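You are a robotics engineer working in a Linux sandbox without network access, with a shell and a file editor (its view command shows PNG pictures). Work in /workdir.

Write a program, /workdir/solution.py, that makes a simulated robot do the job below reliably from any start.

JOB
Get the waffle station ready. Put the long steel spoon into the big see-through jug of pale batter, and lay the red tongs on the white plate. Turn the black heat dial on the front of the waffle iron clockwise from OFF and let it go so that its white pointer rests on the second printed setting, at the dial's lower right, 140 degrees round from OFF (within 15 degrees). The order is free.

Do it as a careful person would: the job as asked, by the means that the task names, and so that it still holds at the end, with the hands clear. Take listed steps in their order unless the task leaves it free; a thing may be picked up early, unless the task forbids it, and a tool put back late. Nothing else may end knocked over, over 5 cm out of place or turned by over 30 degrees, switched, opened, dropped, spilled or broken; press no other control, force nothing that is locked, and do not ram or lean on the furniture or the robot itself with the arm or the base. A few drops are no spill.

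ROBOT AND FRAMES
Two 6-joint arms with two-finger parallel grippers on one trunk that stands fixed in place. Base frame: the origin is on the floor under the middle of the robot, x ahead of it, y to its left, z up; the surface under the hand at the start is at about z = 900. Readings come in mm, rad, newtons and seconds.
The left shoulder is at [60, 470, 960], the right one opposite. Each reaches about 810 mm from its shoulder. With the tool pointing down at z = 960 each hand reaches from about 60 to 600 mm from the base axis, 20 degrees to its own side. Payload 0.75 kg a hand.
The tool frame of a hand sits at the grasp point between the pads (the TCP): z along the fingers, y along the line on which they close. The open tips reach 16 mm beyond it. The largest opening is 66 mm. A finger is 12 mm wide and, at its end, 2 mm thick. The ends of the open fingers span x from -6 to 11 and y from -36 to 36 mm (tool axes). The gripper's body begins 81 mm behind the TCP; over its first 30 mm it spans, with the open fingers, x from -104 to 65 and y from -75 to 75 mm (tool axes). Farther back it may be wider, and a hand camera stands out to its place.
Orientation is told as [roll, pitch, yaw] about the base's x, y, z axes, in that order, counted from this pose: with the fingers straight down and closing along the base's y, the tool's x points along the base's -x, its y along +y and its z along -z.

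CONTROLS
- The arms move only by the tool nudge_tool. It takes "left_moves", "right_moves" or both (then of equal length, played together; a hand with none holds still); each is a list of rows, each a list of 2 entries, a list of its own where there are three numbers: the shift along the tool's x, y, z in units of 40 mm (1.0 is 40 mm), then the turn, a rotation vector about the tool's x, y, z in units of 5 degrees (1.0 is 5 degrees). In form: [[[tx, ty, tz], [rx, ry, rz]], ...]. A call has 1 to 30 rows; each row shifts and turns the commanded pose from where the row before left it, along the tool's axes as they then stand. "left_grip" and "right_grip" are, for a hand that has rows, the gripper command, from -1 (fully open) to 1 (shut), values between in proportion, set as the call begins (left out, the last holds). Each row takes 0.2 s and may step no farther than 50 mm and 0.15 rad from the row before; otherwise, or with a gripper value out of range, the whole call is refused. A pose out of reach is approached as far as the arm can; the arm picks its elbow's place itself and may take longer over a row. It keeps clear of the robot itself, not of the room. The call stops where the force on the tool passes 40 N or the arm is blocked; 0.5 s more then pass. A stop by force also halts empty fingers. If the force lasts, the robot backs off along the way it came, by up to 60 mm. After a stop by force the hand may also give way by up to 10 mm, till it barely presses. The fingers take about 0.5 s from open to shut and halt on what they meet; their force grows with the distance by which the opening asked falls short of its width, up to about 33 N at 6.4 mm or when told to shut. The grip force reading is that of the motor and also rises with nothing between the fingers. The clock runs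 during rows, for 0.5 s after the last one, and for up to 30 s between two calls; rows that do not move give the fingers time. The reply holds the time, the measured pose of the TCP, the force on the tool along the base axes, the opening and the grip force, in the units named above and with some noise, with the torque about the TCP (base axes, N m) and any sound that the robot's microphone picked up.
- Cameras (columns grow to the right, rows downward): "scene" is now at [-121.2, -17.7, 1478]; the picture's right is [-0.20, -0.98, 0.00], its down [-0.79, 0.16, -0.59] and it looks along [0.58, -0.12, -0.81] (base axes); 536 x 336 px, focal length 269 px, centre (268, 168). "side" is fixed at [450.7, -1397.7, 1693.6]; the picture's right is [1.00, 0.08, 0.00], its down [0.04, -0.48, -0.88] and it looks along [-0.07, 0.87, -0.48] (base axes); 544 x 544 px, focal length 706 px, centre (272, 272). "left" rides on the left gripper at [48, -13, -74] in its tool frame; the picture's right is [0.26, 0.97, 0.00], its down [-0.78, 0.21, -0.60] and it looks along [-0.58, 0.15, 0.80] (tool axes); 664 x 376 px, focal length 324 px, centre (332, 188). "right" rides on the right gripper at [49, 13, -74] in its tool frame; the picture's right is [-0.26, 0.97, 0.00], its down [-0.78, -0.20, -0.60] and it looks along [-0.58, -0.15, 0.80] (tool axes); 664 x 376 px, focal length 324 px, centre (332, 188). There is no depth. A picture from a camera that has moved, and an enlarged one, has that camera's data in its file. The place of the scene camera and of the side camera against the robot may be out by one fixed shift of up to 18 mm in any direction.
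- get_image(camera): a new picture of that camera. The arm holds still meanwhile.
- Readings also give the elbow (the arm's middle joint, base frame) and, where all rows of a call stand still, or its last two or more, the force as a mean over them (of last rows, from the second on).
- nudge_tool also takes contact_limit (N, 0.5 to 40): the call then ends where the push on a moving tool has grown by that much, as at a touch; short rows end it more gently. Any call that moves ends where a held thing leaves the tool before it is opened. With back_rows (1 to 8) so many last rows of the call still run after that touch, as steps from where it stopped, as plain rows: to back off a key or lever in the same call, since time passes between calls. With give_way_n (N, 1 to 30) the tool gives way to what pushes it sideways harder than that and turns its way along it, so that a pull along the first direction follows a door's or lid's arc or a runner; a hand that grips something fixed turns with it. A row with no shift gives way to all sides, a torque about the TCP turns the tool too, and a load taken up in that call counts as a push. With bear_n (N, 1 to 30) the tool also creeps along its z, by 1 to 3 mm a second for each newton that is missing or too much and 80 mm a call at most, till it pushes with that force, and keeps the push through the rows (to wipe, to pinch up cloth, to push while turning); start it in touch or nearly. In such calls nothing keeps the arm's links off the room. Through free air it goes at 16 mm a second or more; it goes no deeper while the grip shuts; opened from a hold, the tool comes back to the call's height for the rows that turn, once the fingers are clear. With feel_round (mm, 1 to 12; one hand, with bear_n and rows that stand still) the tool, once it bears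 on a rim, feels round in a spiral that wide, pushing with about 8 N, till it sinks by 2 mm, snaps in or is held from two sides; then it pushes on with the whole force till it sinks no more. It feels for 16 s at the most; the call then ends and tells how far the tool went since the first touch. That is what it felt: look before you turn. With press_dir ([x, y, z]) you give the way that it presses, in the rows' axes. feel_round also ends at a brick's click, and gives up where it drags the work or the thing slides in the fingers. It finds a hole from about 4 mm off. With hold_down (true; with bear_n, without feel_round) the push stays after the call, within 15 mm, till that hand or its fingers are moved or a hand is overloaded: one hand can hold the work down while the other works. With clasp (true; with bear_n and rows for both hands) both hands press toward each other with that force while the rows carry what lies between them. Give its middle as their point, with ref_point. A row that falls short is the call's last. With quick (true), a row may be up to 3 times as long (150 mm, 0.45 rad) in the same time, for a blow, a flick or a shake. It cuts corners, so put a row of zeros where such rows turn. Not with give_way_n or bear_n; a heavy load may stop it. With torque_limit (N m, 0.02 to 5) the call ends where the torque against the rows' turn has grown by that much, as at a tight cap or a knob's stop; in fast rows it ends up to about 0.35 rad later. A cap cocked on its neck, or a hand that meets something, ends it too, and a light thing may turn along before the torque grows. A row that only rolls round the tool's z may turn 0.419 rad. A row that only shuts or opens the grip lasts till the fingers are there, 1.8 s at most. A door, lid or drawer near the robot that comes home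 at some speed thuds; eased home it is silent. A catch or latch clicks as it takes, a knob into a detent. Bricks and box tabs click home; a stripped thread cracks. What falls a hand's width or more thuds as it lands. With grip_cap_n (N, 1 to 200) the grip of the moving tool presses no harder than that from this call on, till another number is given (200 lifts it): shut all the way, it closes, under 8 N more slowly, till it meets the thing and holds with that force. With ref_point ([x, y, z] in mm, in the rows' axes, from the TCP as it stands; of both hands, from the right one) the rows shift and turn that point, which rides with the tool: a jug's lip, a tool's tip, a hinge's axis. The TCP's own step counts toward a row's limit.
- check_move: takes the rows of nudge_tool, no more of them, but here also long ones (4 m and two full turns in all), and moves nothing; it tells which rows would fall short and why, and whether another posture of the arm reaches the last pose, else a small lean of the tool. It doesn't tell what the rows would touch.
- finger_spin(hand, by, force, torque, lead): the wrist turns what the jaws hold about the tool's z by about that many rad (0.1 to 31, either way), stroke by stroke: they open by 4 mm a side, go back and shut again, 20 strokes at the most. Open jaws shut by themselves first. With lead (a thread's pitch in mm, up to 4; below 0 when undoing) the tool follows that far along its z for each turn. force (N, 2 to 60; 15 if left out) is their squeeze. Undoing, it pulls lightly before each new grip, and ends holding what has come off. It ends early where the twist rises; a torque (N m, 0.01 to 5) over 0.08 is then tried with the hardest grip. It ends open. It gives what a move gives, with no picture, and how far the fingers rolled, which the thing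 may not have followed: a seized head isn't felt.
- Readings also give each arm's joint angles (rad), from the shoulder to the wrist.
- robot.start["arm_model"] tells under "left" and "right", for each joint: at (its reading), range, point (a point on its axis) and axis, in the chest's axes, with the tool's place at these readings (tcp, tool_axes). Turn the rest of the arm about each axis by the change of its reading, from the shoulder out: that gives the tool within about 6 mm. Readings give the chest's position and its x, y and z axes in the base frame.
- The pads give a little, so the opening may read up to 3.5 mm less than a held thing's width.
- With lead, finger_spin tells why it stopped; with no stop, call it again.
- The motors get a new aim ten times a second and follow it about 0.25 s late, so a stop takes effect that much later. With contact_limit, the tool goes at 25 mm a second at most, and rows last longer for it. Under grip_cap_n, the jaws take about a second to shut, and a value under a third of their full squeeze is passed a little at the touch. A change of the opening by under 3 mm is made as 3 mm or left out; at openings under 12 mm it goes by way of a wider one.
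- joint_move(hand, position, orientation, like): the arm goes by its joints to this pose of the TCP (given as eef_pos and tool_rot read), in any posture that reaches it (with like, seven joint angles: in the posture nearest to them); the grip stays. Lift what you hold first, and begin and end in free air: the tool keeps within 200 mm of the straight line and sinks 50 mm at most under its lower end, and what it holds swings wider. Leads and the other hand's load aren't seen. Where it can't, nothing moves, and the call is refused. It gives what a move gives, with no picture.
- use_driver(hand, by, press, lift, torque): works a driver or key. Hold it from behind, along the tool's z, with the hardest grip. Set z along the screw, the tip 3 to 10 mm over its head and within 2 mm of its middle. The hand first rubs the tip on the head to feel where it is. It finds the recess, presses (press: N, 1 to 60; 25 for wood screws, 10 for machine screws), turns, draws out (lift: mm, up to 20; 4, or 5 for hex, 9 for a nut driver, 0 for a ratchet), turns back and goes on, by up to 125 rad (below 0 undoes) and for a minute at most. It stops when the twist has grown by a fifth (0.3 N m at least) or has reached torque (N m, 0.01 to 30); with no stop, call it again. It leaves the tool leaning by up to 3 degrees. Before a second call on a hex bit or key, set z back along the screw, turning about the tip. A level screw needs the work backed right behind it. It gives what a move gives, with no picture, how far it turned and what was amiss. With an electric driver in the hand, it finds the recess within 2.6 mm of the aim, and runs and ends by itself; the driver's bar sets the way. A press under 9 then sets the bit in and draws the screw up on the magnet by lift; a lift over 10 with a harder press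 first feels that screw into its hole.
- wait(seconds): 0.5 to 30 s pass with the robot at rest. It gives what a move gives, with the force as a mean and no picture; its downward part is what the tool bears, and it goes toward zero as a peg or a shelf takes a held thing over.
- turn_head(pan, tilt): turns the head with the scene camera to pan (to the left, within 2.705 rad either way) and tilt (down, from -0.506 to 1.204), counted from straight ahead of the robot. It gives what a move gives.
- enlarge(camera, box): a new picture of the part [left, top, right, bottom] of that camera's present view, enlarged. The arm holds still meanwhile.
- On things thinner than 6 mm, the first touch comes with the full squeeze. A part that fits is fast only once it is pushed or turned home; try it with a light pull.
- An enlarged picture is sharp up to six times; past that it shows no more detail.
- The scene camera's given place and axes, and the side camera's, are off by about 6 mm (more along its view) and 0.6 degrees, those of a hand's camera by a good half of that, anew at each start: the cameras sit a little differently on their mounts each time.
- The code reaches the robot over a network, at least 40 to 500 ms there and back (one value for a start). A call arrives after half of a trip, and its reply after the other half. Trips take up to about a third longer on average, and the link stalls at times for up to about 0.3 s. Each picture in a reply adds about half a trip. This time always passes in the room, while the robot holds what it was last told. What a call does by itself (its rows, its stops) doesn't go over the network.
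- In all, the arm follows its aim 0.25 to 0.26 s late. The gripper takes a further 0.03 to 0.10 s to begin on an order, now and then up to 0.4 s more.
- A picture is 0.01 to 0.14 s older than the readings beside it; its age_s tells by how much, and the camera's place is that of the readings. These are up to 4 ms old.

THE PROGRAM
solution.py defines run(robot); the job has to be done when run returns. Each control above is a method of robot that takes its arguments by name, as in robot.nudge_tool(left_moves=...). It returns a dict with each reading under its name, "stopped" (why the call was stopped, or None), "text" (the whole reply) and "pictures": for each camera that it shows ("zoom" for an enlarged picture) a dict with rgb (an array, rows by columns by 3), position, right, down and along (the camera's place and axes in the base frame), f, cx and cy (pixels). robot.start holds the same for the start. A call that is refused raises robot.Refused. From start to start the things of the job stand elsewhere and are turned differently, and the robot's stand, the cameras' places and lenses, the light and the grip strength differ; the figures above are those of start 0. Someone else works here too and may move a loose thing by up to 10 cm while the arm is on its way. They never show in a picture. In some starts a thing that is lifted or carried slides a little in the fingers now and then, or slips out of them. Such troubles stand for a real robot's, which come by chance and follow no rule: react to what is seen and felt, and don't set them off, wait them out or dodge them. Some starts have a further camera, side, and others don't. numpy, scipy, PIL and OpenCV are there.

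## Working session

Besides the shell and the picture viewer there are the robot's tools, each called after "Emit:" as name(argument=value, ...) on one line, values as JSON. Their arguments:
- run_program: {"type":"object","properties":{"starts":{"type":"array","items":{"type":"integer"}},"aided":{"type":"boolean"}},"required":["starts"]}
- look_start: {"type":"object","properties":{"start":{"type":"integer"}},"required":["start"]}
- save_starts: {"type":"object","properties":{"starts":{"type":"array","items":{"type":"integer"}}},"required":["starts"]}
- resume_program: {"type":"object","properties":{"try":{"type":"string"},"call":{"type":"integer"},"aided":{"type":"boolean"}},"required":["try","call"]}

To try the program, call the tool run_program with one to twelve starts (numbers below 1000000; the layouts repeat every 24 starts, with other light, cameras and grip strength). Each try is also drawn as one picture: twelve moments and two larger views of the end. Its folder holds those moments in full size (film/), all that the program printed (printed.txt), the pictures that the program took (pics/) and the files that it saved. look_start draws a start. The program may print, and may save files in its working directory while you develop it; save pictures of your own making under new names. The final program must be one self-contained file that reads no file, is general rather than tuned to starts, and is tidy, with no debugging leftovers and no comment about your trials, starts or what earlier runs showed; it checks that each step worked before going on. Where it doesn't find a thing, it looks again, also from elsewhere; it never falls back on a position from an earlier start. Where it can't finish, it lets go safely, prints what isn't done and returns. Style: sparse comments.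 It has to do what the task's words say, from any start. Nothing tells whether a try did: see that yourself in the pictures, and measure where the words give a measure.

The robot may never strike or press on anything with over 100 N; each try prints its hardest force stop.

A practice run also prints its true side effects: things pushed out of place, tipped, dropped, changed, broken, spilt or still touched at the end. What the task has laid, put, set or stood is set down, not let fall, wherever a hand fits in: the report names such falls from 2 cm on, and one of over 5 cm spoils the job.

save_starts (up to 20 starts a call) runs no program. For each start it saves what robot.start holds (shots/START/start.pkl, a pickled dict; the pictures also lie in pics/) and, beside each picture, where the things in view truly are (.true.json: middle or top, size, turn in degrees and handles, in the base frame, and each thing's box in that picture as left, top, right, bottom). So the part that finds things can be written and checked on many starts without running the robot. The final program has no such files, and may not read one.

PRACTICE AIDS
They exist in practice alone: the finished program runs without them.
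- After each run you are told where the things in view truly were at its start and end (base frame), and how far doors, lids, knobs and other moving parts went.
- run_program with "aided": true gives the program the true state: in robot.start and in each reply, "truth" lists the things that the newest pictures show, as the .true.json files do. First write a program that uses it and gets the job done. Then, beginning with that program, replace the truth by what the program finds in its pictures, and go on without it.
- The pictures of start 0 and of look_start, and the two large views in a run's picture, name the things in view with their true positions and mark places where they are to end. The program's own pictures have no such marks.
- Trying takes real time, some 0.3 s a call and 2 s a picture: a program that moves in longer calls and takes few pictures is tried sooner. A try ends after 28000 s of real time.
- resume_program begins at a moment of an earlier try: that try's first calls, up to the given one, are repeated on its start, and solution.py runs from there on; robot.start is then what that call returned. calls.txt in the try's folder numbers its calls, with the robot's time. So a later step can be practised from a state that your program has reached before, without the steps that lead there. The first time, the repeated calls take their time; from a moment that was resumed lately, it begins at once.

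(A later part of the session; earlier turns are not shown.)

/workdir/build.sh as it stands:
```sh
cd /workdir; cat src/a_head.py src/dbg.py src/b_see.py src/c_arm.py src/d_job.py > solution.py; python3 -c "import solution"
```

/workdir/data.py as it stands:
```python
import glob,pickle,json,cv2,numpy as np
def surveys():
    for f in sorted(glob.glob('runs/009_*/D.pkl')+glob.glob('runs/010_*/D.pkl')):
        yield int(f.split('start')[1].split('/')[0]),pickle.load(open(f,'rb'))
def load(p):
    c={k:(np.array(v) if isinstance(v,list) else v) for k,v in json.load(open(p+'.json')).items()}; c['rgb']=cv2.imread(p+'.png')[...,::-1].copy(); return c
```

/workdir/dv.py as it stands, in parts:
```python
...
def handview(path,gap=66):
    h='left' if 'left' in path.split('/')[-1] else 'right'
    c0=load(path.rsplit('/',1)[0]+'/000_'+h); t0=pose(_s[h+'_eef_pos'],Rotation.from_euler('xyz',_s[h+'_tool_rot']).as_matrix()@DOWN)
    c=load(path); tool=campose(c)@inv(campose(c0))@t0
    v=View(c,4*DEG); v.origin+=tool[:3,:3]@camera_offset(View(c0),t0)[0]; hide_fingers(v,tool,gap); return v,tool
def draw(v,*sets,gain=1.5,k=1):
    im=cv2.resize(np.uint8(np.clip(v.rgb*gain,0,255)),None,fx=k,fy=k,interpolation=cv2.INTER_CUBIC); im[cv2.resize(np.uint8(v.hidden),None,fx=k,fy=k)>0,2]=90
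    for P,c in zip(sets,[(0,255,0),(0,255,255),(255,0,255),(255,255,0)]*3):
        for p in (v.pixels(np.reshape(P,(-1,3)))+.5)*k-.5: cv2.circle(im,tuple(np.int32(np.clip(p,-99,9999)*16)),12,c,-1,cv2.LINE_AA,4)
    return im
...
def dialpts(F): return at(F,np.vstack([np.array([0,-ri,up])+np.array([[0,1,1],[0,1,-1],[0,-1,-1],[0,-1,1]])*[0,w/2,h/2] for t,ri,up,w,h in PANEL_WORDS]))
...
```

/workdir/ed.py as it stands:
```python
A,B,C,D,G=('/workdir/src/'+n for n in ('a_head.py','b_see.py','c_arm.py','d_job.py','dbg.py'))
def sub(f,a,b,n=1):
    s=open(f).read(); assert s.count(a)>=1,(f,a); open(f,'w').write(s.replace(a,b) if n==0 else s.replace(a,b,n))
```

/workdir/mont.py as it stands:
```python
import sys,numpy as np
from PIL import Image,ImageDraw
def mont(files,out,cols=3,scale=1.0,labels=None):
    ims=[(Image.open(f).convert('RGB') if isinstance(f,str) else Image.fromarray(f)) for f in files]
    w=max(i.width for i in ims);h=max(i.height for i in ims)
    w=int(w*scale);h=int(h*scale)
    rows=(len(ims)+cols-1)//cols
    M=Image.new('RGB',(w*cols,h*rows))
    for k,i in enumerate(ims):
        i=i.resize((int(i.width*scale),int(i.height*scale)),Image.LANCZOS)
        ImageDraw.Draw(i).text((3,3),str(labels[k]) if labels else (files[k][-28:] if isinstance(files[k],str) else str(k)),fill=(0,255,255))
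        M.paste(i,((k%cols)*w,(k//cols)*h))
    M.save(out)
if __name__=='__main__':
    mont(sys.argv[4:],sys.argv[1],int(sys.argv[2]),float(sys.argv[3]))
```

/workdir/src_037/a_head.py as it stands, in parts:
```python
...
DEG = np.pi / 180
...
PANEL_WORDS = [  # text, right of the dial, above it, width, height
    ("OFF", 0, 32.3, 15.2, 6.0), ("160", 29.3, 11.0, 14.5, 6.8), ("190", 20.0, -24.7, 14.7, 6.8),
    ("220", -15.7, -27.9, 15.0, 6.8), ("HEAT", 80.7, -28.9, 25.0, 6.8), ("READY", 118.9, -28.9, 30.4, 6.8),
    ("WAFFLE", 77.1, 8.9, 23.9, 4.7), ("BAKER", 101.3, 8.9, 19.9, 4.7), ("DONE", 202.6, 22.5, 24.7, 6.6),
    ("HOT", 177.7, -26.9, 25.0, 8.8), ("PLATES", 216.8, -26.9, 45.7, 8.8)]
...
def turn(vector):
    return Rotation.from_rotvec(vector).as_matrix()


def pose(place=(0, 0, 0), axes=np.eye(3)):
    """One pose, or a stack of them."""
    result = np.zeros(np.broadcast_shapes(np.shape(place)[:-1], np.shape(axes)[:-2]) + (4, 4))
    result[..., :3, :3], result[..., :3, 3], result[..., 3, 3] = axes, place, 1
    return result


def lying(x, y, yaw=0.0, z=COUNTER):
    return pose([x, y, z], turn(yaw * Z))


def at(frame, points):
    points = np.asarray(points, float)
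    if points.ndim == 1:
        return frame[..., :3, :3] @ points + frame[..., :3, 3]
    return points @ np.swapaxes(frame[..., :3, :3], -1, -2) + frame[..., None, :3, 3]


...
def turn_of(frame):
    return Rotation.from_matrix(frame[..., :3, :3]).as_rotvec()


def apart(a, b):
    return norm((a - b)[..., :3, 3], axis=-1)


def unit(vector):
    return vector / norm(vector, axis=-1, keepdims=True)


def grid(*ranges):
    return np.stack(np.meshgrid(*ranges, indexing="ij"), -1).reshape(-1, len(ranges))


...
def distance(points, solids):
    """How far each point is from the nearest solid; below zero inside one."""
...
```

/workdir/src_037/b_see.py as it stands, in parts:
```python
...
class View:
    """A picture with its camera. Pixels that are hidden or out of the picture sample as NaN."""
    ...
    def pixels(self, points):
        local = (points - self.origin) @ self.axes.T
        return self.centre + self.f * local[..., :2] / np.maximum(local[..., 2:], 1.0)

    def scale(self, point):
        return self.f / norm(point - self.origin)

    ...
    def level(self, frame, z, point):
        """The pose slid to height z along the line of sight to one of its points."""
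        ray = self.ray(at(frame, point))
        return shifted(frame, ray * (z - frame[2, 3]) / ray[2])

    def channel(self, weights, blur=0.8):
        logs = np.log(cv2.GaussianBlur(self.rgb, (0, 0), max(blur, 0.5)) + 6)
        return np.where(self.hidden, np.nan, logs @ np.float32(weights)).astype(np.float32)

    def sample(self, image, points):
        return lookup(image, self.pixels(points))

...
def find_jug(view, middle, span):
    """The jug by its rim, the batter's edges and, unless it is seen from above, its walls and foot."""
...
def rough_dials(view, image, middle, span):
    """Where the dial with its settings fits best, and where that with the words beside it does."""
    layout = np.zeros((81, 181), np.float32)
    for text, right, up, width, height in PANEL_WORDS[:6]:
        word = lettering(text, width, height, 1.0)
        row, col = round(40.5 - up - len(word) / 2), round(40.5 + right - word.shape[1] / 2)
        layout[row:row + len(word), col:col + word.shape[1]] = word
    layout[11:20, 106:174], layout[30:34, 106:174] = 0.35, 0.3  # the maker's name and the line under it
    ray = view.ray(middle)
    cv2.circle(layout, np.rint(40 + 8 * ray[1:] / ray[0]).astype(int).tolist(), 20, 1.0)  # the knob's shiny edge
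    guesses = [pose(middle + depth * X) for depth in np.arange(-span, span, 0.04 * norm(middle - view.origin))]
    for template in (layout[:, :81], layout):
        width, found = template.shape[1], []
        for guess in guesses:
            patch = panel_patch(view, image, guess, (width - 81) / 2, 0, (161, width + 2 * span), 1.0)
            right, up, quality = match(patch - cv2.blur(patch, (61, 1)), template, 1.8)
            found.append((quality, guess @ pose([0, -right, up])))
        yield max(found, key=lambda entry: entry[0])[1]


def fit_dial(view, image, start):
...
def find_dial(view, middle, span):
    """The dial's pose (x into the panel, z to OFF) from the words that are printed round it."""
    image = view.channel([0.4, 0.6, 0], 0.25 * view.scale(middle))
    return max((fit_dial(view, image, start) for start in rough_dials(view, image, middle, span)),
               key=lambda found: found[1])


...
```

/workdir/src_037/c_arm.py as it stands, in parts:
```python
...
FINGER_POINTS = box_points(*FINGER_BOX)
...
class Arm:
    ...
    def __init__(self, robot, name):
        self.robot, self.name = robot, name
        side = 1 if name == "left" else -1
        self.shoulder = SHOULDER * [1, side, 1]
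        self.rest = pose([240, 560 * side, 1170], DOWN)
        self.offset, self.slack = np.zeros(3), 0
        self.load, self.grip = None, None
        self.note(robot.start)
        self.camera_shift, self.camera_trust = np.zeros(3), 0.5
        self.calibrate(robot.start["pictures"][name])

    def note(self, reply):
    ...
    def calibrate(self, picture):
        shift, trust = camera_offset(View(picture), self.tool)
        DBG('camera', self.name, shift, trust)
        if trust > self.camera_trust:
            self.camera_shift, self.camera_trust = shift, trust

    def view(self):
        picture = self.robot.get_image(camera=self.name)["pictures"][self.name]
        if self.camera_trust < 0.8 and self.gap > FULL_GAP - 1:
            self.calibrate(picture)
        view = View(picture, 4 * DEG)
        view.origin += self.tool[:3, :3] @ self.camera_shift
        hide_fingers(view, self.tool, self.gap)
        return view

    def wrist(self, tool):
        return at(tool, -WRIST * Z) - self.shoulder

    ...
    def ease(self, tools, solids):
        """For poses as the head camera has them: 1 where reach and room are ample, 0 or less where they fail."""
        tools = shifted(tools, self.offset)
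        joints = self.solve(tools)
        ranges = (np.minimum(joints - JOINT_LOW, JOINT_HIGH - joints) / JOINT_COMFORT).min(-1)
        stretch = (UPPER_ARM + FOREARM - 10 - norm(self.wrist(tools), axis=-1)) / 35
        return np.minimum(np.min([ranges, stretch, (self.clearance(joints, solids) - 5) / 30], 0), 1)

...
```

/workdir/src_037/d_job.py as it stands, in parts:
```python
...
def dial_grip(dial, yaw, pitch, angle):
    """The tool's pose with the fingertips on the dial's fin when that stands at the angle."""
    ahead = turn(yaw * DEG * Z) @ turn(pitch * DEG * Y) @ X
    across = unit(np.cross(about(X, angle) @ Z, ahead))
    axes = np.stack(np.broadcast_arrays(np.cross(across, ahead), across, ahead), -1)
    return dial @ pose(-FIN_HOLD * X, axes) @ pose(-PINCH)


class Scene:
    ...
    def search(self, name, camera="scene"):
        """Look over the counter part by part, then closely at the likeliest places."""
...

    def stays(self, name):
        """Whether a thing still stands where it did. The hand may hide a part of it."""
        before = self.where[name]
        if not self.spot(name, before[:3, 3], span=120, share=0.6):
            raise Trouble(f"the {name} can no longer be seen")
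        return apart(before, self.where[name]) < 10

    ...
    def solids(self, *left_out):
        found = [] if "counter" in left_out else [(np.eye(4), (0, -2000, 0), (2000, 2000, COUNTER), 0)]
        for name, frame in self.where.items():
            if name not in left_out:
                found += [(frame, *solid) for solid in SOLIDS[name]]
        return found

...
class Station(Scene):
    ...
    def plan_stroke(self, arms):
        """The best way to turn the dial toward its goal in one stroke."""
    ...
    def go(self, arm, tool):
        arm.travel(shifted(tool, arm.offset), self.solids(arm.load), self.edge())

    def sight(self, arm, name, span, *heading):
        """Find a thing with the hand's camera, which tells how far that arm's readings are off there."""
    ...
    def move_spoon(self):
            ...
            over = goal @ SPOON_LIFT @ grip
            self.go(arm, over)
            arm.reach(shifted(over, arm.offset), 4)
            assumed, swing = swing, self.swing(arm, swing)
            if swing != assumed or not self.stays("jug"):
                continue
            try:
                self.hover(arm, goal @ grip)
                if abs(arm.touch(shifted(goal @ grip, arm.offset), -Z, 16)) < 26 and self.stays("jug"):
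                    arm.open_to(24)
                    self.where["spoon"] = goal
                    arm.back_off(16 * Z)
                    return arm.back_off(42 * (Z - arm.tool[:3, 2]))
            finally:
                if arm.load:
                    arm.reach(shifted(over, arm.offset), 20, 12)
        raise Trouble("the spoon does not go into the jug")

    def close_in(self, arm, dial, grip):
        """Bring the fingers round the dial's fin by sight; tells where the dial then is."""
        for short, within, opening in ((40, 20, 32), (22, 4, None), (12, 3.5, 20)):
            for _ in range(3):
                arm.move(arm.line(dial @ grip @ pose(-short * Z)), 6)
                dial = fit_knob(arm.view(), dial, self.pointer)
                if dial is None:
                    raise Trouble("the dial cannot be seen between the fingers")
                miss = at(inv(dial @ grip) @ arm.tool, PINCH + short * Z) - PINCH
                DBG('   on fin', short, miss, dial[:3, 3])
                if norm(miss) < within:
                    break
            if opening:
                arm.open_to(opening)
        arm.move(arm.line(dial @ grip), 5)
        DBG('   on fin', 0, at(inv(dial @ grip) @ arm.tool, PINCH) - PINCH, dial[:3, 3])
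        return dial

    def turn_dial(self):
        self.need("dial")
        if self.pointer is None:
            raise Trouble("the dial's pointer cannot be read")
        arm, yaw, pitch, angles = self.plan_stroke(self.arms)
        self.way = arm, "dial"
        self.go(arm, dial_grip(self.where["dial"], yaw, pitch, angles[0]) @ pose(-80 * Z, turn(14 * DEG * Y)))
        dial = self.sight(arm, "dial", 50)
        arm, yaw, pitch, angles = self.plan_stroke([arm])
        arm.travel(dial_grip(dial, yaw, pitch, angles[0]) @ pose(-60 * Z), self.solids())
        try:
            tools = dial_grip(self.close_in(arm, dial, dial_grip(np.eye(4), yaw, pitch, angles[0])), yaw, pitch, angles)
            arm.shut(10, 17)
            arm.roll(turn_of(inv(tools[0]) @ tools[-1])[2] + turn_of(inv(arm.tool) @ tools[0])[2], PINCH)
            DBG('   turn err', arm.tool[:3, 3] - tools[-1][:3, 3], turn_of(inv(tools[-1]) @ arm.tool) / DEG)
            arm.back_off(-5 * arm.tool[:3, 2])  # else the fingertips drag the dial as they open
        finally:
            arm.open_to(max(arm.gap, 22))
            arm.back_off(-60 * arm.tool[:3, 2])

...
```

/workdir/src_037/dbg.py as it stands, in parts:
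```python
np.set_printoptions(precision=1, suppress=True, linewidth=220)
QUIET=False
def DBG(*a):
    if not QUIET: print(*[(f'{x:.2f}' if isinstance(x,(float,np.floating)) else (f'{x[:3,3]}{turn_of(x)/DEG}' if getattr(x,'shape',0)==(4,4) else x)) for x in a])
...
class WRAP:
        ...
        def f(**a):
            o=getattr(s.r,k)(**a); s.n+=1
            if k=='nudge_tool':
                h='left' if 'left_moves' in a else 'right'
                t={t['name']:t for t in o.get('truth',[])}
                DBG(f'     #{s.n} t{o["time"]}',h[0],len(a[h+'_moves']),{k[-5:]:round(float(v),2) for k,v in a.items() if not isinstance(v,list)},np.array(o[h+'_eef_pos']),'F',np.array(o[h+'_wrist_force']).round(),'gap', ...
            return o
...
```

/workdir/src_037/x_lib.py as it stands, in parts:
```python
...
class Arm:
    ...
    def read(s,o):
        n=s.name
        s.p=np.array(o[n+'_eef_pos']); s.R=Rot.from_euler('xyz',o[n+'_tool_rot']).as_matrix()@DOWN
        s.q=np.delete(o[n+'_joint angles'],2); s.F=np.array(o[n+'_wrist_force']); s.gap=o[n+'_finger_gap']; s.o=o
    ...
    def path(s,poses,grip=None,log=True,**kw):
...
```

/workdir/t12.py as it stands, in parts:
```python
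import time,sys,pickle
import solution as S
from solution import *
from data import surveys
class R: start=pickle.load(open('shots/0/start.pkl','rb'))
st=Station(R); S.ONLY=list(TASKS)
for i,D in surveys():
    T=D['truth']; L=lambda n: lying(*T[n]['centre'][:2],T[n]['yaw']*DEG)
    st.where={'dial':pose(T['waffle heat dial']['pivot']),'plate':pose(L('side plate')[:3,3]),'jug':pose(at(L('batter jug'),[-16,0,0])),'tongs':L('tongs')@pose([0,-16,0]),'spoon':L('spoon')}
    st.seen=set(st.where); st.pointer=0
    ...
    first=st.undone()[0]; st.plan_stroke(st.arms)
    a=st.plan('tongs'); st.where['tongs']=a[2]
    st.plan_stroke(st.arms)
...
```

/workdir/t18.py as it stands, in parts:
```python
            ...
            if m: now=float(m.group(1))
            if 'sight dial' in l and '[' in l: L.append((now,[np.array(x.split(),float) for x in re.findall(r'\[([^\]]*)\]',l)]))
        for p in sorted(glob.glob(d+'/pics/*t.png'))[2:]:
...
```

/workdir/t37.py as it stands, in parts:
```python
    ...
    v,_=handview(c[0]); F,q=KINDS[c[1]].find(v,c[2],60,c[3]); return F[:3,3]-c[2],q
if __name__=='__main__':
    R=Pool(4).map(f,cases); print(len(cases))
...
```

View /workdir/v/a.png

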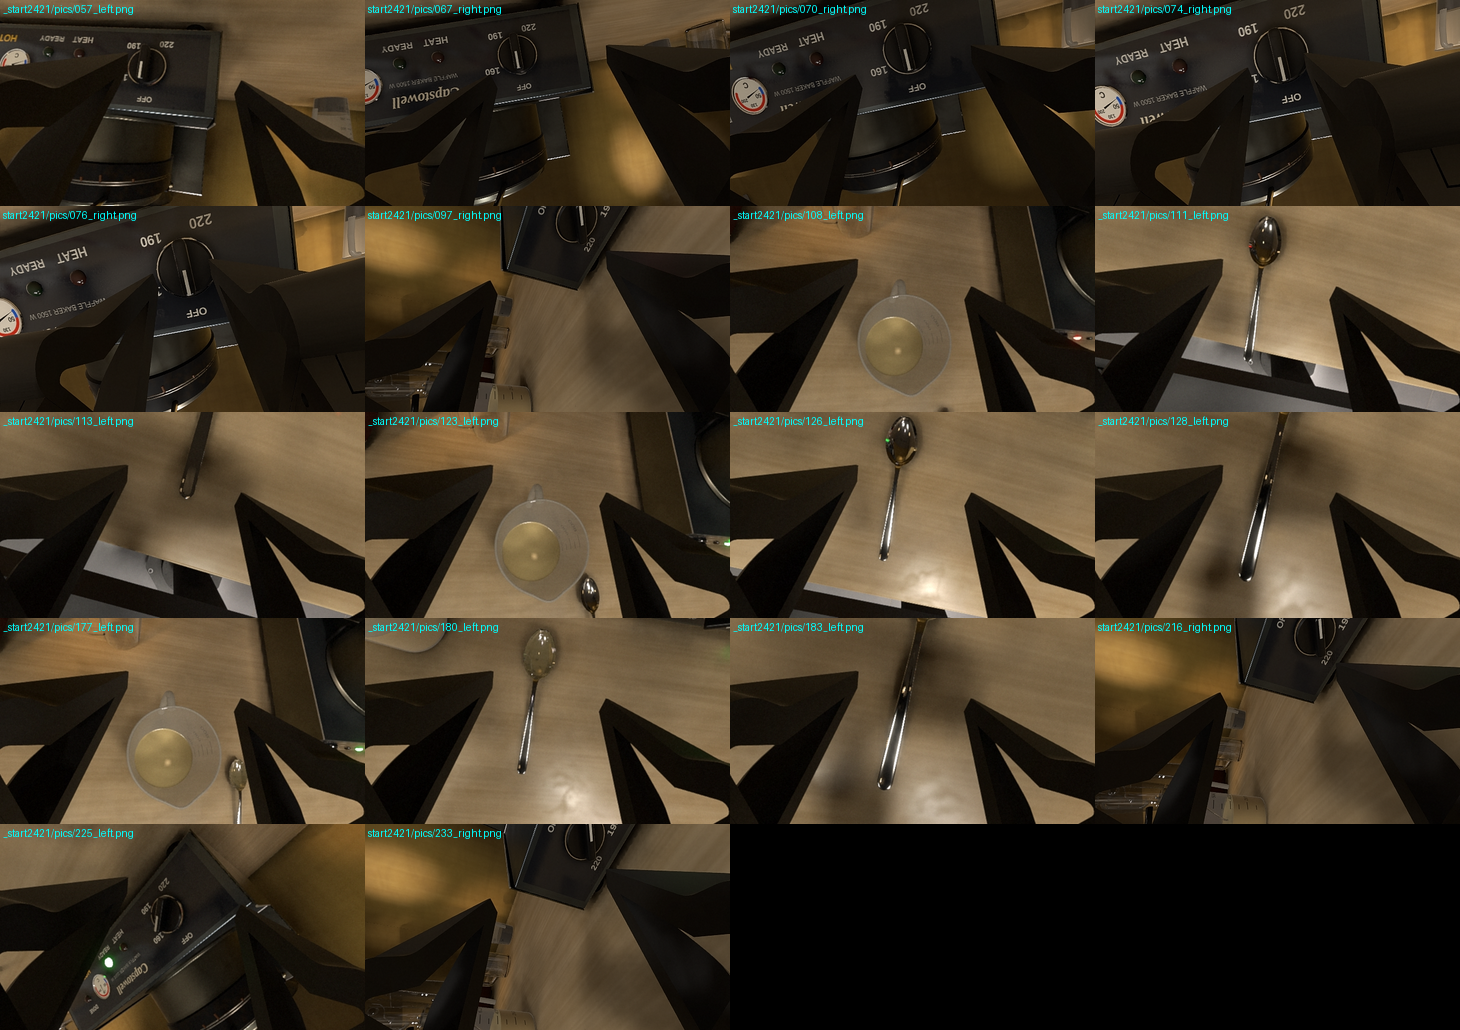

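```bash
cd /workdir && cat > t38.py <<'E'
from dv import *
d='runs/037_start2421/pics/'
import os
v=View(load(d+'058_zoom')) if os.path.exists(d+'058_zoom.png') else None
print([f[-12:] for f in sorted(glob.glob(d+'*.png'))][20:110])
fs=[]
for n in ('057_left','225_left','067_right','097_right'):
    v,tool=handview(d+n)
    mid=np.array([589,-19,964.])
    image = view_image = v.channel([0.4, 0.6, 0], 0.25 * v.scale(mid))
    R=list(rough_dials(v,image,mid,50))
    for r in R:
        F,q=fit_dial(v,image,r); DBG(n,r,F,q)
    im=draw(v,dialpts(R[0]),dialpts(R[1]),dialpts(pose(mid)),gain=2); cv2.imwrite(f'/tmp/{n}.png',im[...,::-1]); fs.append(f'/tmp/{n}.png')
mont(fs,'v/a.png',2,1)
E
python3 t38.py
```

```text
['038_zoom.png', '050_zoom.png', '051_zoom.png', '052_zoom.png', '053_zoom.png', '054_zoom.png', '057_left.png', '060_zoom.png', '061_zoom.png', '062_zoom.png', '063_zoom.png', '064_zoom.png', '67_right.png', '70_right.png', '74_right.png', '76_right.png', '089_zoom.png', '090_zoom.png', '091_zoom.png', '092_zoom.png', '093_zoom.png', '97_right.png', '101_zoom.png', '102_zoom.png', '103_zoom.png', '104_zoom.png', '105_zoom.png', '108_left.png', '109_zoom.png', '111_left.png', '113_left.png', '116_zoom.png', '117_zoom.png', '118_zoom.png', '119_zoom.png', '120_zoom.png', '123_left.png', '124_zoom.png', '126_left.png', '128_left.png', '141_zoom.png', '142_zoom.png', '150_zoom.png', '154_zoom.png', '171_zoom.png', '172_zoom.png', '173_zoom.png', '174_zoom.png', '175_zoom.png', '177_left.png', '178_zoom.png', '180_left.png', '183_left.png', '195_zoom.png', '196_zoom.png', '203_zoom.png', '209_zoom.png', '210_zoom.png', '211_zoom.png', '212_zoom.png', '16_right.png', '219_zoom.png', '220_zoom.png', '221_zoom.png', '222_zoom.png', '225_left.png', '227_zoom.png', '228_zoom.png',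 '229_zoom.png', '230_zoom.png', '33_right.png', '237_zoom.png', '238_zoom.png', '239_zoom.png', '240_zoom.png']
057_left [623.9 -42.  959. ][0. 0. 0.] None 0
057_left [631.6 -44.  955. ][0. 0. 0.] None 0
225_left [623.5 -54.  957. ][0. 0. 0.] None 0
225_left [623.5 -54.  957. ][0. 0. 0.] None 0
067_right [591.2 -31.  951. ][0. 0. 0.] [593.3 -31.  951.8][ 1.2  3.3 -1. ] 0.64
067_right [591.2 -31.  950. ][0. 0. 0.] [593.3 -31.  951.8][ 1.2  3.3 -1. ] 0.64
097_right [603.5 -36.  938. ][0. 0. 0.] None 0
097_right [603.5 -36.  938. ][0. 0. 0.] None 0
```

View /workdir/v/a.png

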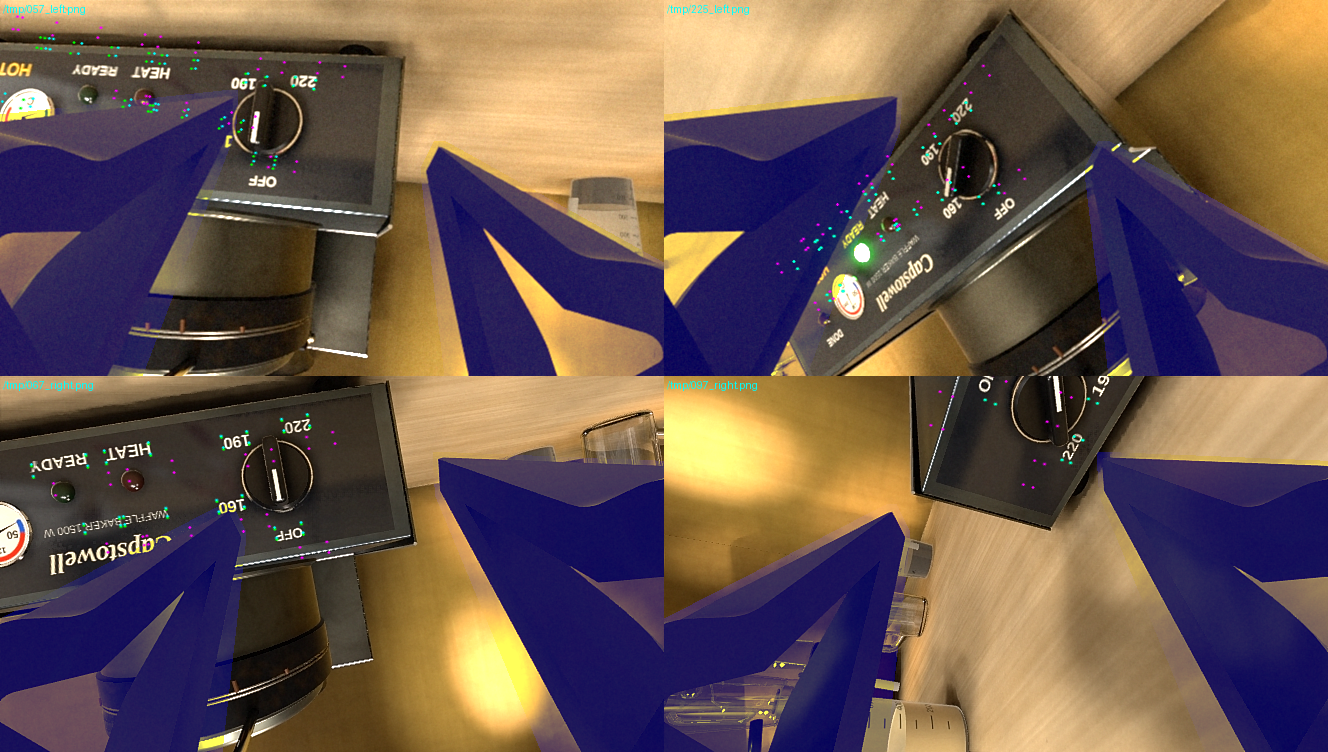

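```bash
cd /workdir && d=runs/037_start2421; python3 mont.py v/a.png 3 0.75 $d/pics/{124,141,142,150,154,195,196,203,211}_zoom.png; sed -n 108,145p $d/calls.txt | tr '\n' ';'
```

```text
108 157.6 s get_image;109 158.9 s nudge_tool;110 159.8 s nudge_tool;111 161.2 s nudge_tool;112 162.5 s nudge_tool;113 163.9 s nudge_tool;114 166.7 s nudge_tool;115 169.4 s nudge_tool;116 176.1 s nudge_tool;117 177.3 s nudge_tool;118 178.2 s nudge_tool;119 178.3 s enlarge;120 178.6 s enlarge;121 183.5 s nudge_tool;122 184.9 s nudge_tool;123 186.2 s nudge_tool;124 187.6 s nudge_tool;125 188.9 s nudge_tool;126 189.0 s enlarge;127 194.5 s nudge_tool;128 195.6 s nudge_tool;129 196.5 s nudge_tool;130 196.6 s enlarge;131 203.6 s nudge_tool;132 205.4 s nudge_tool;133 207.9 s nudge_tool;134 209.3 s nudge_tool;135 210.8 s nudge_tool;136 212.2 s nudge_tool;137 213.3 s nudge_tool;138 214.3 s nudge_tool;139 215.5 s nudge_tool;140 218.2 s nudge_tool;141 224.9 s nudge_tool;142 225.9 s nudge_tool;143 227.0 s nudge_tool;144 227.1 s enlarge;145 227.3 s enlarge;
```

View /workdir/v/a.png

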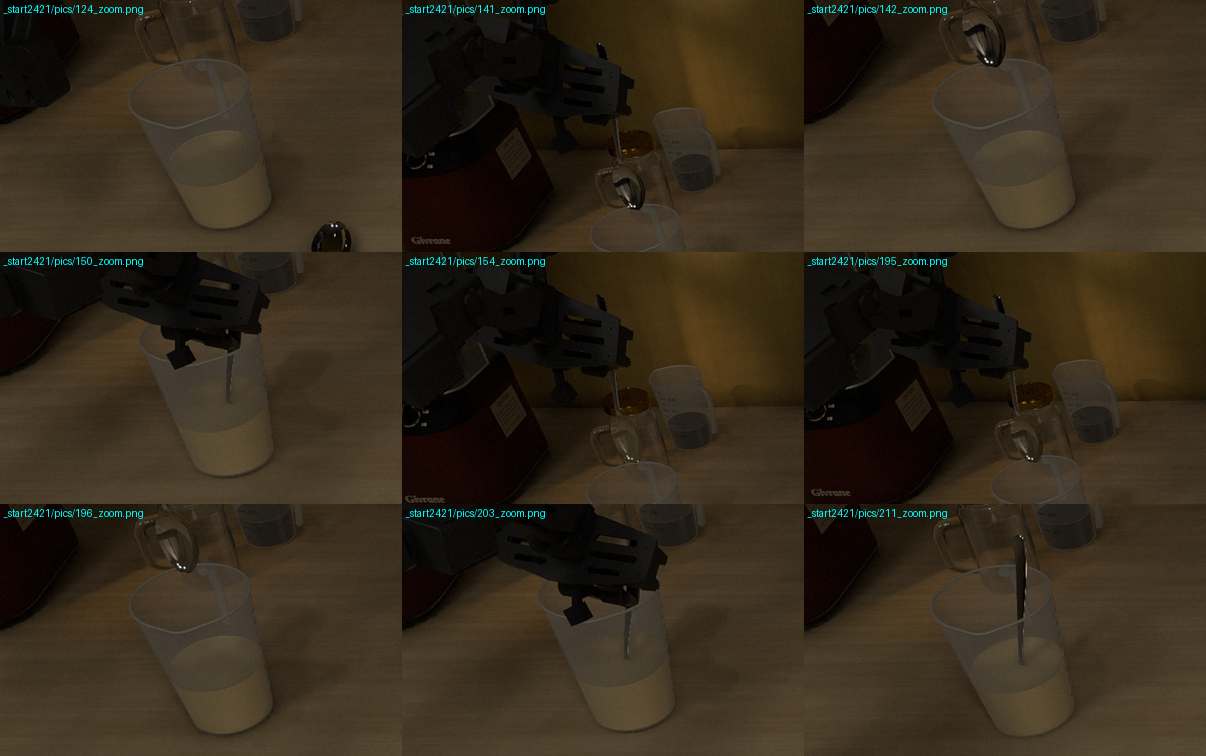

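```bash
cd /workdir && cat > t39.py <<'E'
from dv import *
d='runs/037_start2421/pics/'
for n in ('124','142','150','196','203'):
    v=View(load(d+n+'_zoom')); F,q=find_jug(v,np.array([556,325,900.]),120); DBG(n,v.level(F,900,100*Z),q)
for n in ('057_left','225_left'):
    v,tool=handview(d+n); mid=np.array([589,-19,964.])
    image = v.channel([0.4, 0.6, 0], 0.25 * v.scale(mid))
    px={'057_left':[(262,181),None,(244,83),(303,82),(151,72),(94,72)],'225_left':[(340,208),(290,208),(266,154),(298,108),(218,204),(184,234)]}[n]
    M=[[0,-w[1],w[2]] for w,p in zip(PANEL_WORDS,px) if p]; P=[p for p in px if p]
    f=least_squares(lambda x:(v.pixels(at(pose(mid+x[:3],turn(x[3:])),M))-P).ravel(),np.zeros(6),x_scale=[1,1,1,DEG,DEG,DEG])
    F,q=fit_dial(v,image,pose(mid+f.x[:3],turn(f.x[3:]))); DBG(n,f.x[:3],f.x[3:]/DEG,F,q,tool, 'in tool',turn_of(F)@tool[:3,:3]/DEG)
E
python3 t39.py; grep -h "sight dial" runs/03[01236]*/printed.txt | sed 's/  */ /g' | awk -F'[][]' '{print $1,$4,"|",$6}' | tr '\n' ';' | sed 's/ sight dial//g' | cut -c1-3200
```

```text
124 [561.2 347.3 900. ][0. 0. 0.] 0.83
142 [561.2 347.5 900. ][0. 0. 0.] 0.81
150 [574.6 345.4 900. ][0. 0. 0.] 0.46
196 [562.5 346.6 900. ][0. 0. 0.] 0.83
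203 [566.2 342.3 900. ][0. 0. 0.] 0.44
057_left [ -2.4 -10.9  12.1] [-5.7 -2.6  2.1] [586.9 -30.3 976. ][-5.5 -1.2  2.2] 0.55 [ 502.    20.5 1011.3][ 17.1 132.3  -8.4] in tool [ 1.8 -2.6 -5.1]
225_left [ -4.5 -12.6  11.2] [-5.8 -2.   1.1] [586.1 -33.7 974.7][-5.8 -1.9  1.4] 0.55 [ 501.5   15.9 1005.4][ 64.2 114.4  29. ] in tool [-0.4 -3.2 -5.4]
 0.64   0.2 -1.9 -1.8 | 10.3 3.7 2.9; 0.55  -2.6 4.8 2.6 | -10.7 7.5 -21. ; 0.55  -1.4 1.8 0.6 | 10.5 7.6 -9.2; 0.55   1.6 -3.3 -3.3 |  14.8 -15.2 8.8; 0.55  -1.8 0.9 1.2 | -3.5 1.4 -2.4; 0.73  -4.3 2.2 4.5 |  2.5 13. -7.6; 0.55  -0.2 3.4 0.5 |  -3.7 20.1 -11.5; 0.45   1.5 -4.5 -1.2 |  10. -11.9 10.9; 0.55   0.1 -1.3 -0.8 | 5.7 0.8 3.8; 0.64   3.2 -0.2 -1.  |  2.8 -4.7 -1.3; 0.73   0.5 4.1 -0.4 |  5.9 -16.4 -22.6; 0.73   0.5 3.9 -0.5 |  5.9 -16.7 -22.5; 0.36  1.1 3.3 1.1 |  6.1 -11.8 -20.8; 0.64   0.2 -0.5 0.8 | 6.6 9.1 1.8; 0.82   1.2 -0.2 2.  | -5.9 -8.6 -0.3; 0.36  0.7 0.8 2.3 | -5.2 -7.3 -5.4; 0.55  -2.3 0.7 1.8 | -4.4 -8.5 -2.5; 0.82   0.8 3.4 -0.8 |  7.4 -14.1 -15.9; 0.27   0.5 1.9 -1.4 |  7. -21.1 -17.9; 0.73  -1.9 0.8 3.8 | -0.6 8.6 -4.6; 0.64  -1.1 2.5 -0.  | 14.7 3.4 -8. ; 0.55   1.4 -1.4 -0.  | 16.7 -6.8 2.4; 0.64  -1.4 2.1 0.4 |  3.2 -14.7 -3.2; 0.82   3. -0.4 0.9 | 10. 8.6 1.2; 0.36  2.5 0. 1.5 |  9. 11.2 -4.5; 0.55  -0.1 -1.4 2.2 | -0.8 7.2 3.9; 0.64   1.3 -0.7 -0.6 | -6.9 6.7 1.1; 0.55   0.8 -2.8 0.5 | 6. 9.8 0.8; 0.55  0.1 2.7 0.1 |  18.9 -0.1 -11.6; 0.45   3.4 -2.7 -0.9 | -11.7 5.4 -1. ; 0.91   1.8 2.7 -0.8 | -10.3 -8.9 -12.4; 0.36   1.6 3.1 -0.3 | -10.3 -11. -19.3; 0.82   1.2 -0. 2.1 | -9.8 17.5 0.1; 0.36  0.9 0.8 2.7 | -11.1 18.7 -6.2; 0.55  -0.4 -0.1 0.6 |  0.9 10.9 -1.3; 0.55   3.4 -1.6 -1.1 |  1.2 7.7 -0.7; 0.45   3.4 -0.6 -0.7 | -10.5 5.7 -1. ; 0.55  -1.6 1.6 1.  | -17.7 2.3 -4.5; 0.55  -1. 0.7 0.8 |  7.7 -11.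 -3.8; 0.55  0.2 3.1 0.8 |  38.6 5.5 -13.3; 0.64   3.5 -0.2 -1.3 |  4.3 -8.7 -1.4; 0.55  -1.7 1.2 0.4 |  1.3 13.1 -7.8; 0.36   1.1 -3.6 -1.1 |  -7.9 -33.7 10.3; 0.64   0.1 3.2 -0.4 |  7.4 2.2 -11.2; 0.36  -5.1 -2. 2.7 |  14.2 -10. 10.8; 0.55  -1.7 1.2 0.3 | 14.7 -0.8 -7.2; 0.64   3.4 -0.4 0.6 | -17. -1.4 1.6; 0.36  2.9 0.4 1.8 | -18.2 0.3 -5.8; 0.36  -2.1 1.1 0.8 | -12. -7.6 0.6; 0.55   0.2 -1. 2.3 | 13. 5.7 4.2; 0.55  -1.4 1.7 0.3 |  7.8 -1. -5.5;
```

```bash
cd /workdir && cat > t40.py <<'E'
from dv import *
import re,os,copy,time
from multiprocessing import Pool
S.QUIET=True
num=lambda s:[np.array([float(x) for x in b.split()]) for b in re.findall(r'\[([^\]]*)\]',s)]
cases=[]
for d in sorted(glob.glob('runs/03[01236]_*')):
    pics=sorted(f[:-4] for f in glob.glob(d+'/pics/*.png') if re.search('left|right',f) and '/000_' not in f); k=0
    for l in open(d+'/printed.txt'):
        w=l.split()
        if w and w[0] in('sight','near','knob'):
            if w[0]=='sight' and w[1]=='dial' and 'None' not in l:
                n=num(l); cases.append((pics[k],pose(n[0],turn(n[1]*DEG))))
            k+=1
cases+=[('runs/037_start2421/pics/057_left',pose([586.9,-30.3,976],turn(np.array([-5.5,-1.2,2.2])*DEG))),('runs/037_start2421/pics/225_left',pose([586.1,-33.7,974.7],turn(np.array([-5.8,-1.9,1.4])*DEG)))]
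def f(i):
    cv2.setNumThreads(1); c=cases[i]; rng=np.random.default_rng(i); v0,_=handview(c[0]); out=[]
    for a in (3,6,6,9):
        T=pose(c[1][:3,3]+np.clip(rng.normal(0,15,3),-35,35),turn(unit(rng.normal(size=3))*a*DEG)); G=T@inv(c[1])
        v=copy.copy(v0); v.origin=at(G,v0.origin); v.axes=v0.axes@G[:3,:3].T
        t=time.time(); F,q=find_dial(v,c[1][:3,3],50); t=time.time()-t
        out.append(0 if q<0.26 else 1 if apart(F,T)<6 else -1)
    return out+[t]
if __name__=='__main__':
    R=np.array(Pool(4).map(f,range(len(cases)))); print(len(cases),'ok',(R[:,:4]==1).mean(0).round(2),'wrong',(R[:,:4]==-1).mean(0).round(2),'time',R[:,4].mean())
    print([(c[0][5:],r[:4].tolist()) for c,r in zip(cases,R) if (r[:3]!=1).any()][:8])
E
sed -i 's/precision=1/precision=1/' src/dbg.py; sed -i "s/^if __name__=='__main__':/np.set_printoptions(precision=2)\nif __name__=='__main__':/" t40.py; python3 t40.py
cat > e10.py <<'E'
from ed import *
sub(B,'''    guesses = [pose(middle + depth * X) for depth in np.arange(-span, span, 0.04 * norm(middle - view.origin))]
    for template in (layout[:, :81], layout):
        width, found = template.shape[1], []
        for guess in guesses:
''','''    rolls = np.array([0, -5, 5]) * DEG if view.doubt > DEG else [0]
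    for template, roll in itertools.product((layout[:, :81], layout), rolls):
        width, found = template.shape[1], []
        for depth in np.arange(-span, span, 0.04 * norm(middle - view.origin)):
            guess = pose(middle + depth * X, turn(roll * X))
''')
E
python3 e10.py; bash build.sh; python3 t40.py
```

```text
53 ok [0.92 0.87 0.89 0.83] wrong [0.08 0.08 0.08 0.08] time 0.3705585992561196
[('031_start31/pics/018_left', [-1.0, -1.0, -1.0, -1.0]), ('031_start45/pics/137_right', [1.0, 0.0, 1.0, 1.0]), ('032_start57/pics/098_left', [-1.0, -1.0, -1.0, -1.0]), ('032_start59/pics/094_left', [-1.0, -1.0, -1.0, -1.0]), ('032_start60/pics/060_left', [1.0, 0.0, 0.0, 0.0]), ('033_start74/pics/072_left', [-1.0, -1.0, -1.0, -1.0]), ('037_start2421/pics/057_left', [1.0, 0.0, 0.0, 0.0])]
53 ok [0.92 0.92 0.92 0.89] wrong [0.08 0.08 0.08 0.08] time 1.0720961588733602
[('031_start31/pics/018_left', [-1.0, -1.0, -1.0, -1.0]), ('032_start57/pics/098_left', [-1.0, -1.0, -1.0, -1.0]), ('032_start59/pics/094_left', [-1.0, -1.0, -1.0, -1.0]), ('033_start74/pics/072_left', [-1.0, -1.0, -1.0, -1.0])]
```

```bash
cd /workdir && cat > e11.py <<'E'
from ed import *
sub(C,'''        self.calibrate(robot.start["pictures"][name])
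''','''        self.first_view, self.first_tool = self.view(robot.start), self.tool
''')
sub(C,'''    def view(self):
        picture = self.robot.get_image(camera=self.name)["pictures"][self.name]
''','''    def view(self, reply=None):
        picture = (reply or self.robot.get_image(camera=self.name))["pictures"][self.name]
''')
sub(C,'''    def wrist(self, tool):''','''    def sees(self, tools, points):
        """Which of the points the hand's camera would see from each pose."""
        view = self.first_view
        return np.isfinite(view.sample(view.channel(X), at(self.first_tool @ inv(tools), points)))

    def wrist(self, tool):''')
sub(D,'''    def close_in(self, arm, dial, grip):''','''    def dial_lookout(self, arm, tool, back):
        """A pose about that far behind a grip from which the hand's camera takes in the words round the dial."""
        changes = grid([-25, 0, 25, 50], [-25, 0, 25], [0], [-14, 0, 14], [-14, 0, 14], [0])
        tools = tool @ pose(changes[:, :3] - back * Z, turn((changes[:, 3:] + 14 * Y) * DEG))
        words = np.array([[0, -right, up] for _, right, up, _, _ in PANEL_WORDS[:6]])
        spots = at(self.where["dial"], np.vstack(words[:, None] + grid([0], [-25, 0, 25], [-20, 0, 20])))
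        room = (distance(at(tools, FINGER_POINTS), self.solids()).min(-1) - 40) / 30
        safe = np.minimum(np.minimum(arm.ease(tools, self.solids()), room), 0.5)
        DBG(' lookout', arm.name, *[(changes[k], arm.sees(tools, spots).mean(-1)[k].round(2).item(), safe[k].round(2).item()) for k in (np.argmin(norm(changes, axis=1)), np.argmax(arm.sees(tools, spots).mean(-1) + safe - norm(changes, axis=1) / 400))])
        return tools[np.argmax(arm.sees(tools, spots).mean(-1) + safe - norm(changes, axis=1) / 400)]

    def sight_dial(self, arm, tool):
        self.go(arm, self.dial_lookout(arm, tool, 85))
        with suppress(Trouble):
            return self.sight(arm, "dial", 50)
        self.go(arm, self.dial_lookout(arm, tool, 135))
        return self.sight(arm, "dial", 60)

    def close_in(self, arm, dial, grip):''')
sub(D,'''        self.go(arm, dial_grip(self.where["dial"], yaw, pitch, angles[0]) @ pose(-80 * Z, turn(14 * DEG * Y)))
        dial = self.sight(arm, "dial", 50)
''','''        dial = self.sight_dial(arm, dial_grip(self.where["dial"], yaw, pitch, angles[0]))
''')
sub(D,'def stays(self, name):','def stays(self, name, within=10):')
sub(D,'return apart(before, self.where[name]) < 10','return apart(before, self.where[name]) < within')
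sub(D,'< 26 and self.stays("jug"):','< 26 and self.stays("jug", 30):')
E
python3 e11.py; bash build.sh; cat > t41.py <<'E'
exec(open('t12.py').read().split('for i,D')[0])
seen=set()
for i,D in surveys():
    T=D['truth']; L=lambda n: lying(*T[n]['centre'][:2],T[n]['yaw']*DEG)
    st.where={'dial':pose(T['waffle heat dial']['pivot']),'plate':pose(L('side plate')[:3,3]),'jug':pose(at(L('batter jug'),[-16,0,0])),'spoon':L('spoon')}
    k=tuple(st.where['dial'][:2,3])
    if k in seen: continue
    seen.add(k); st.seen=set(st.where)
    for p in (0,50,100):
      for arm in st.arms:
        st.pointer=p*DEG; log=[]; S.DBG=lambda *a: log.append(a)
        a,yaw,pitch,ang=st.plan_stroke([arm])
        if log[0][1]<-0.3: continue
        st.dial_lookout(a,dial_grip(st.where['dial'],yaw,pitch,ang[0]),85)
        print(i%24,p,a.name[0],round(log[0][1],2),yaw,pitch,round(ang[0]/DEG),log[1][2][1:],'->',*log[1][3])
E
python3 t41.py
```

```text
camera left [ 0.4  0.8 -2.3] 0.97
camera right [1.7 3.7 4. ] 0.87
0 0 l 0.65 -5 29 0 (0.93, 0.5) -> [ 0  0  0 14  0  0] 1.0 0.5
0 0 r 0.6 0 24 0 (1.0, 0.5) -> [0 0 0 0 0 0] 1.0 0.5
0 50 l 0.65 -5 29 50 (0.76, 0.45) -> [25  0  0 14  0  0] 0.96 0.5
0 50 r 0.75 0 29 230 (0.69, 0.5) -> [25  0  0  0 14  0] 0.91 0.5
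0 100 l 0.65 -5 29 100 (1.0, 0.5) -> [0 0 0 0 0 0] 1.0 0.5
0 100 r 0.75 0 29 280 (0.69, 0.5) -> [50  0  0  0 14  0] 0.98 0.5
1 0 l 0.67 0 29 0 (0.89, 0.5) -> [ 0  0  0 14  0  0] 0.98 0.5
1 0 r 0.5 5 24 0 (1.0, 0.5) -> [0 0 0 0 0 0] 1.0 0.5
1 50 l 0.67 0 29 50 (0.76, 0.5) -> [ 0  0  0 14  0  0] 0.93 0.5
1 50 r 0.5 10 29 230 (0.69, 0.5) -> [25 25  0  0 14  0] 0.91 0.5
1 100 l 0.67 0 29 100 (1.0, 0.5) -> [0 0 0 0 0 0] 1.0 0.5
1 100 r 0.65 5 24 280 (0.69, 0.49) -> [50  0  0  0 14  0] 0.94 0.46
2 0 l 0.67 0 29 0 (0.89, 0.5) -> [ 0  0  0 14  0  0] 0.98 0.5
2 50 l 0.67 0 29 50 (0.76, 0.5) -> [ 0  0  0 14  0  0] 0.93 0.5
2 100 l 0.67 0 29 100 (1.0, 0.5) -> [0 0 0 0 0 0] 1.0 0.5
8 0 l 0.39 -15 29 0 (1.0, 0.5) -> [0 0 0 0 0 0] 1.0 0.5
8 0 r 0.6 0 24 0 (1.0, 0.5) -> [0 0 0 0 0 0] 1.0 0.5
8 50 l 0.39 -15 29 50 (0.78, 0.5) -> [ 0  0  0 14  0  0] 0.94 0.5
8 50 r 0.69 5 29 230 (0.69, 0.5) -> [25 25  0  0 14  0] 0.91 0.5
8 100 l 0.47 -15 29 280 (0.67, 0.33) -> [25  0  0 14 14  0] 0.98 0.5
8 100 r 0.72 0 24 280 (0.69, 0.5) -> [50  0  0  0 14  0] 0.98 0.5
9 0 l 0.67 0 29 0 (0.89, 0.5) -> [ 0  0  0 14  0  0] 0.98 0.5
9 0 r -0.04 20 24 0 (1.0, 0.5) -> [0 0 0 0 0 0] 1.0 0.5
9 50 l 0.67 0 29 50 (0.76, 0.5) -> [ 0  0  0 14 14  0] 0.94 0.5
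9 50 r 0.26 20 24 230 (0.69, 0.5) -> [25 25  0  0 14  0] 0.89 0.5
9 100 l 0.67 0 29 100 (1.0, 0.5) -> [0 0 0 0 0 0] 1.0 0.5
9 100 r 0.26 20 24 280 (0.65, 0.5) -> [25  0  0  0  0  0] 0.74 0.5
17 0 l 0.24 -25 29 0 (0.94, 0.5) -> [ 0  0  0 14  0  0] 0.98 0.5
17 0 r 0.6 0 24 0 (1.0, 0.5) -> [0 0 0 0 0 0] 1.0 0.5
17 50 l 0.24 -25 29 50 (0.83, 0.5) -> [ 0  0  0 14  0  0] 0.96 0.5
17 50 r 0.75 0 29 230 (0.69, 0.5) -> [25  0  0  0 14  0] 0.91 0.5
17 100 l 0.24 -25 29 100 (0.98, 0.5) -> [0 0 0 0 0 0] 0.98 0.5
17 100 r 0.75 0 29 280 (0.69, 0.5) -> [25  0  0  0 14  0] 0.93 0.5
```

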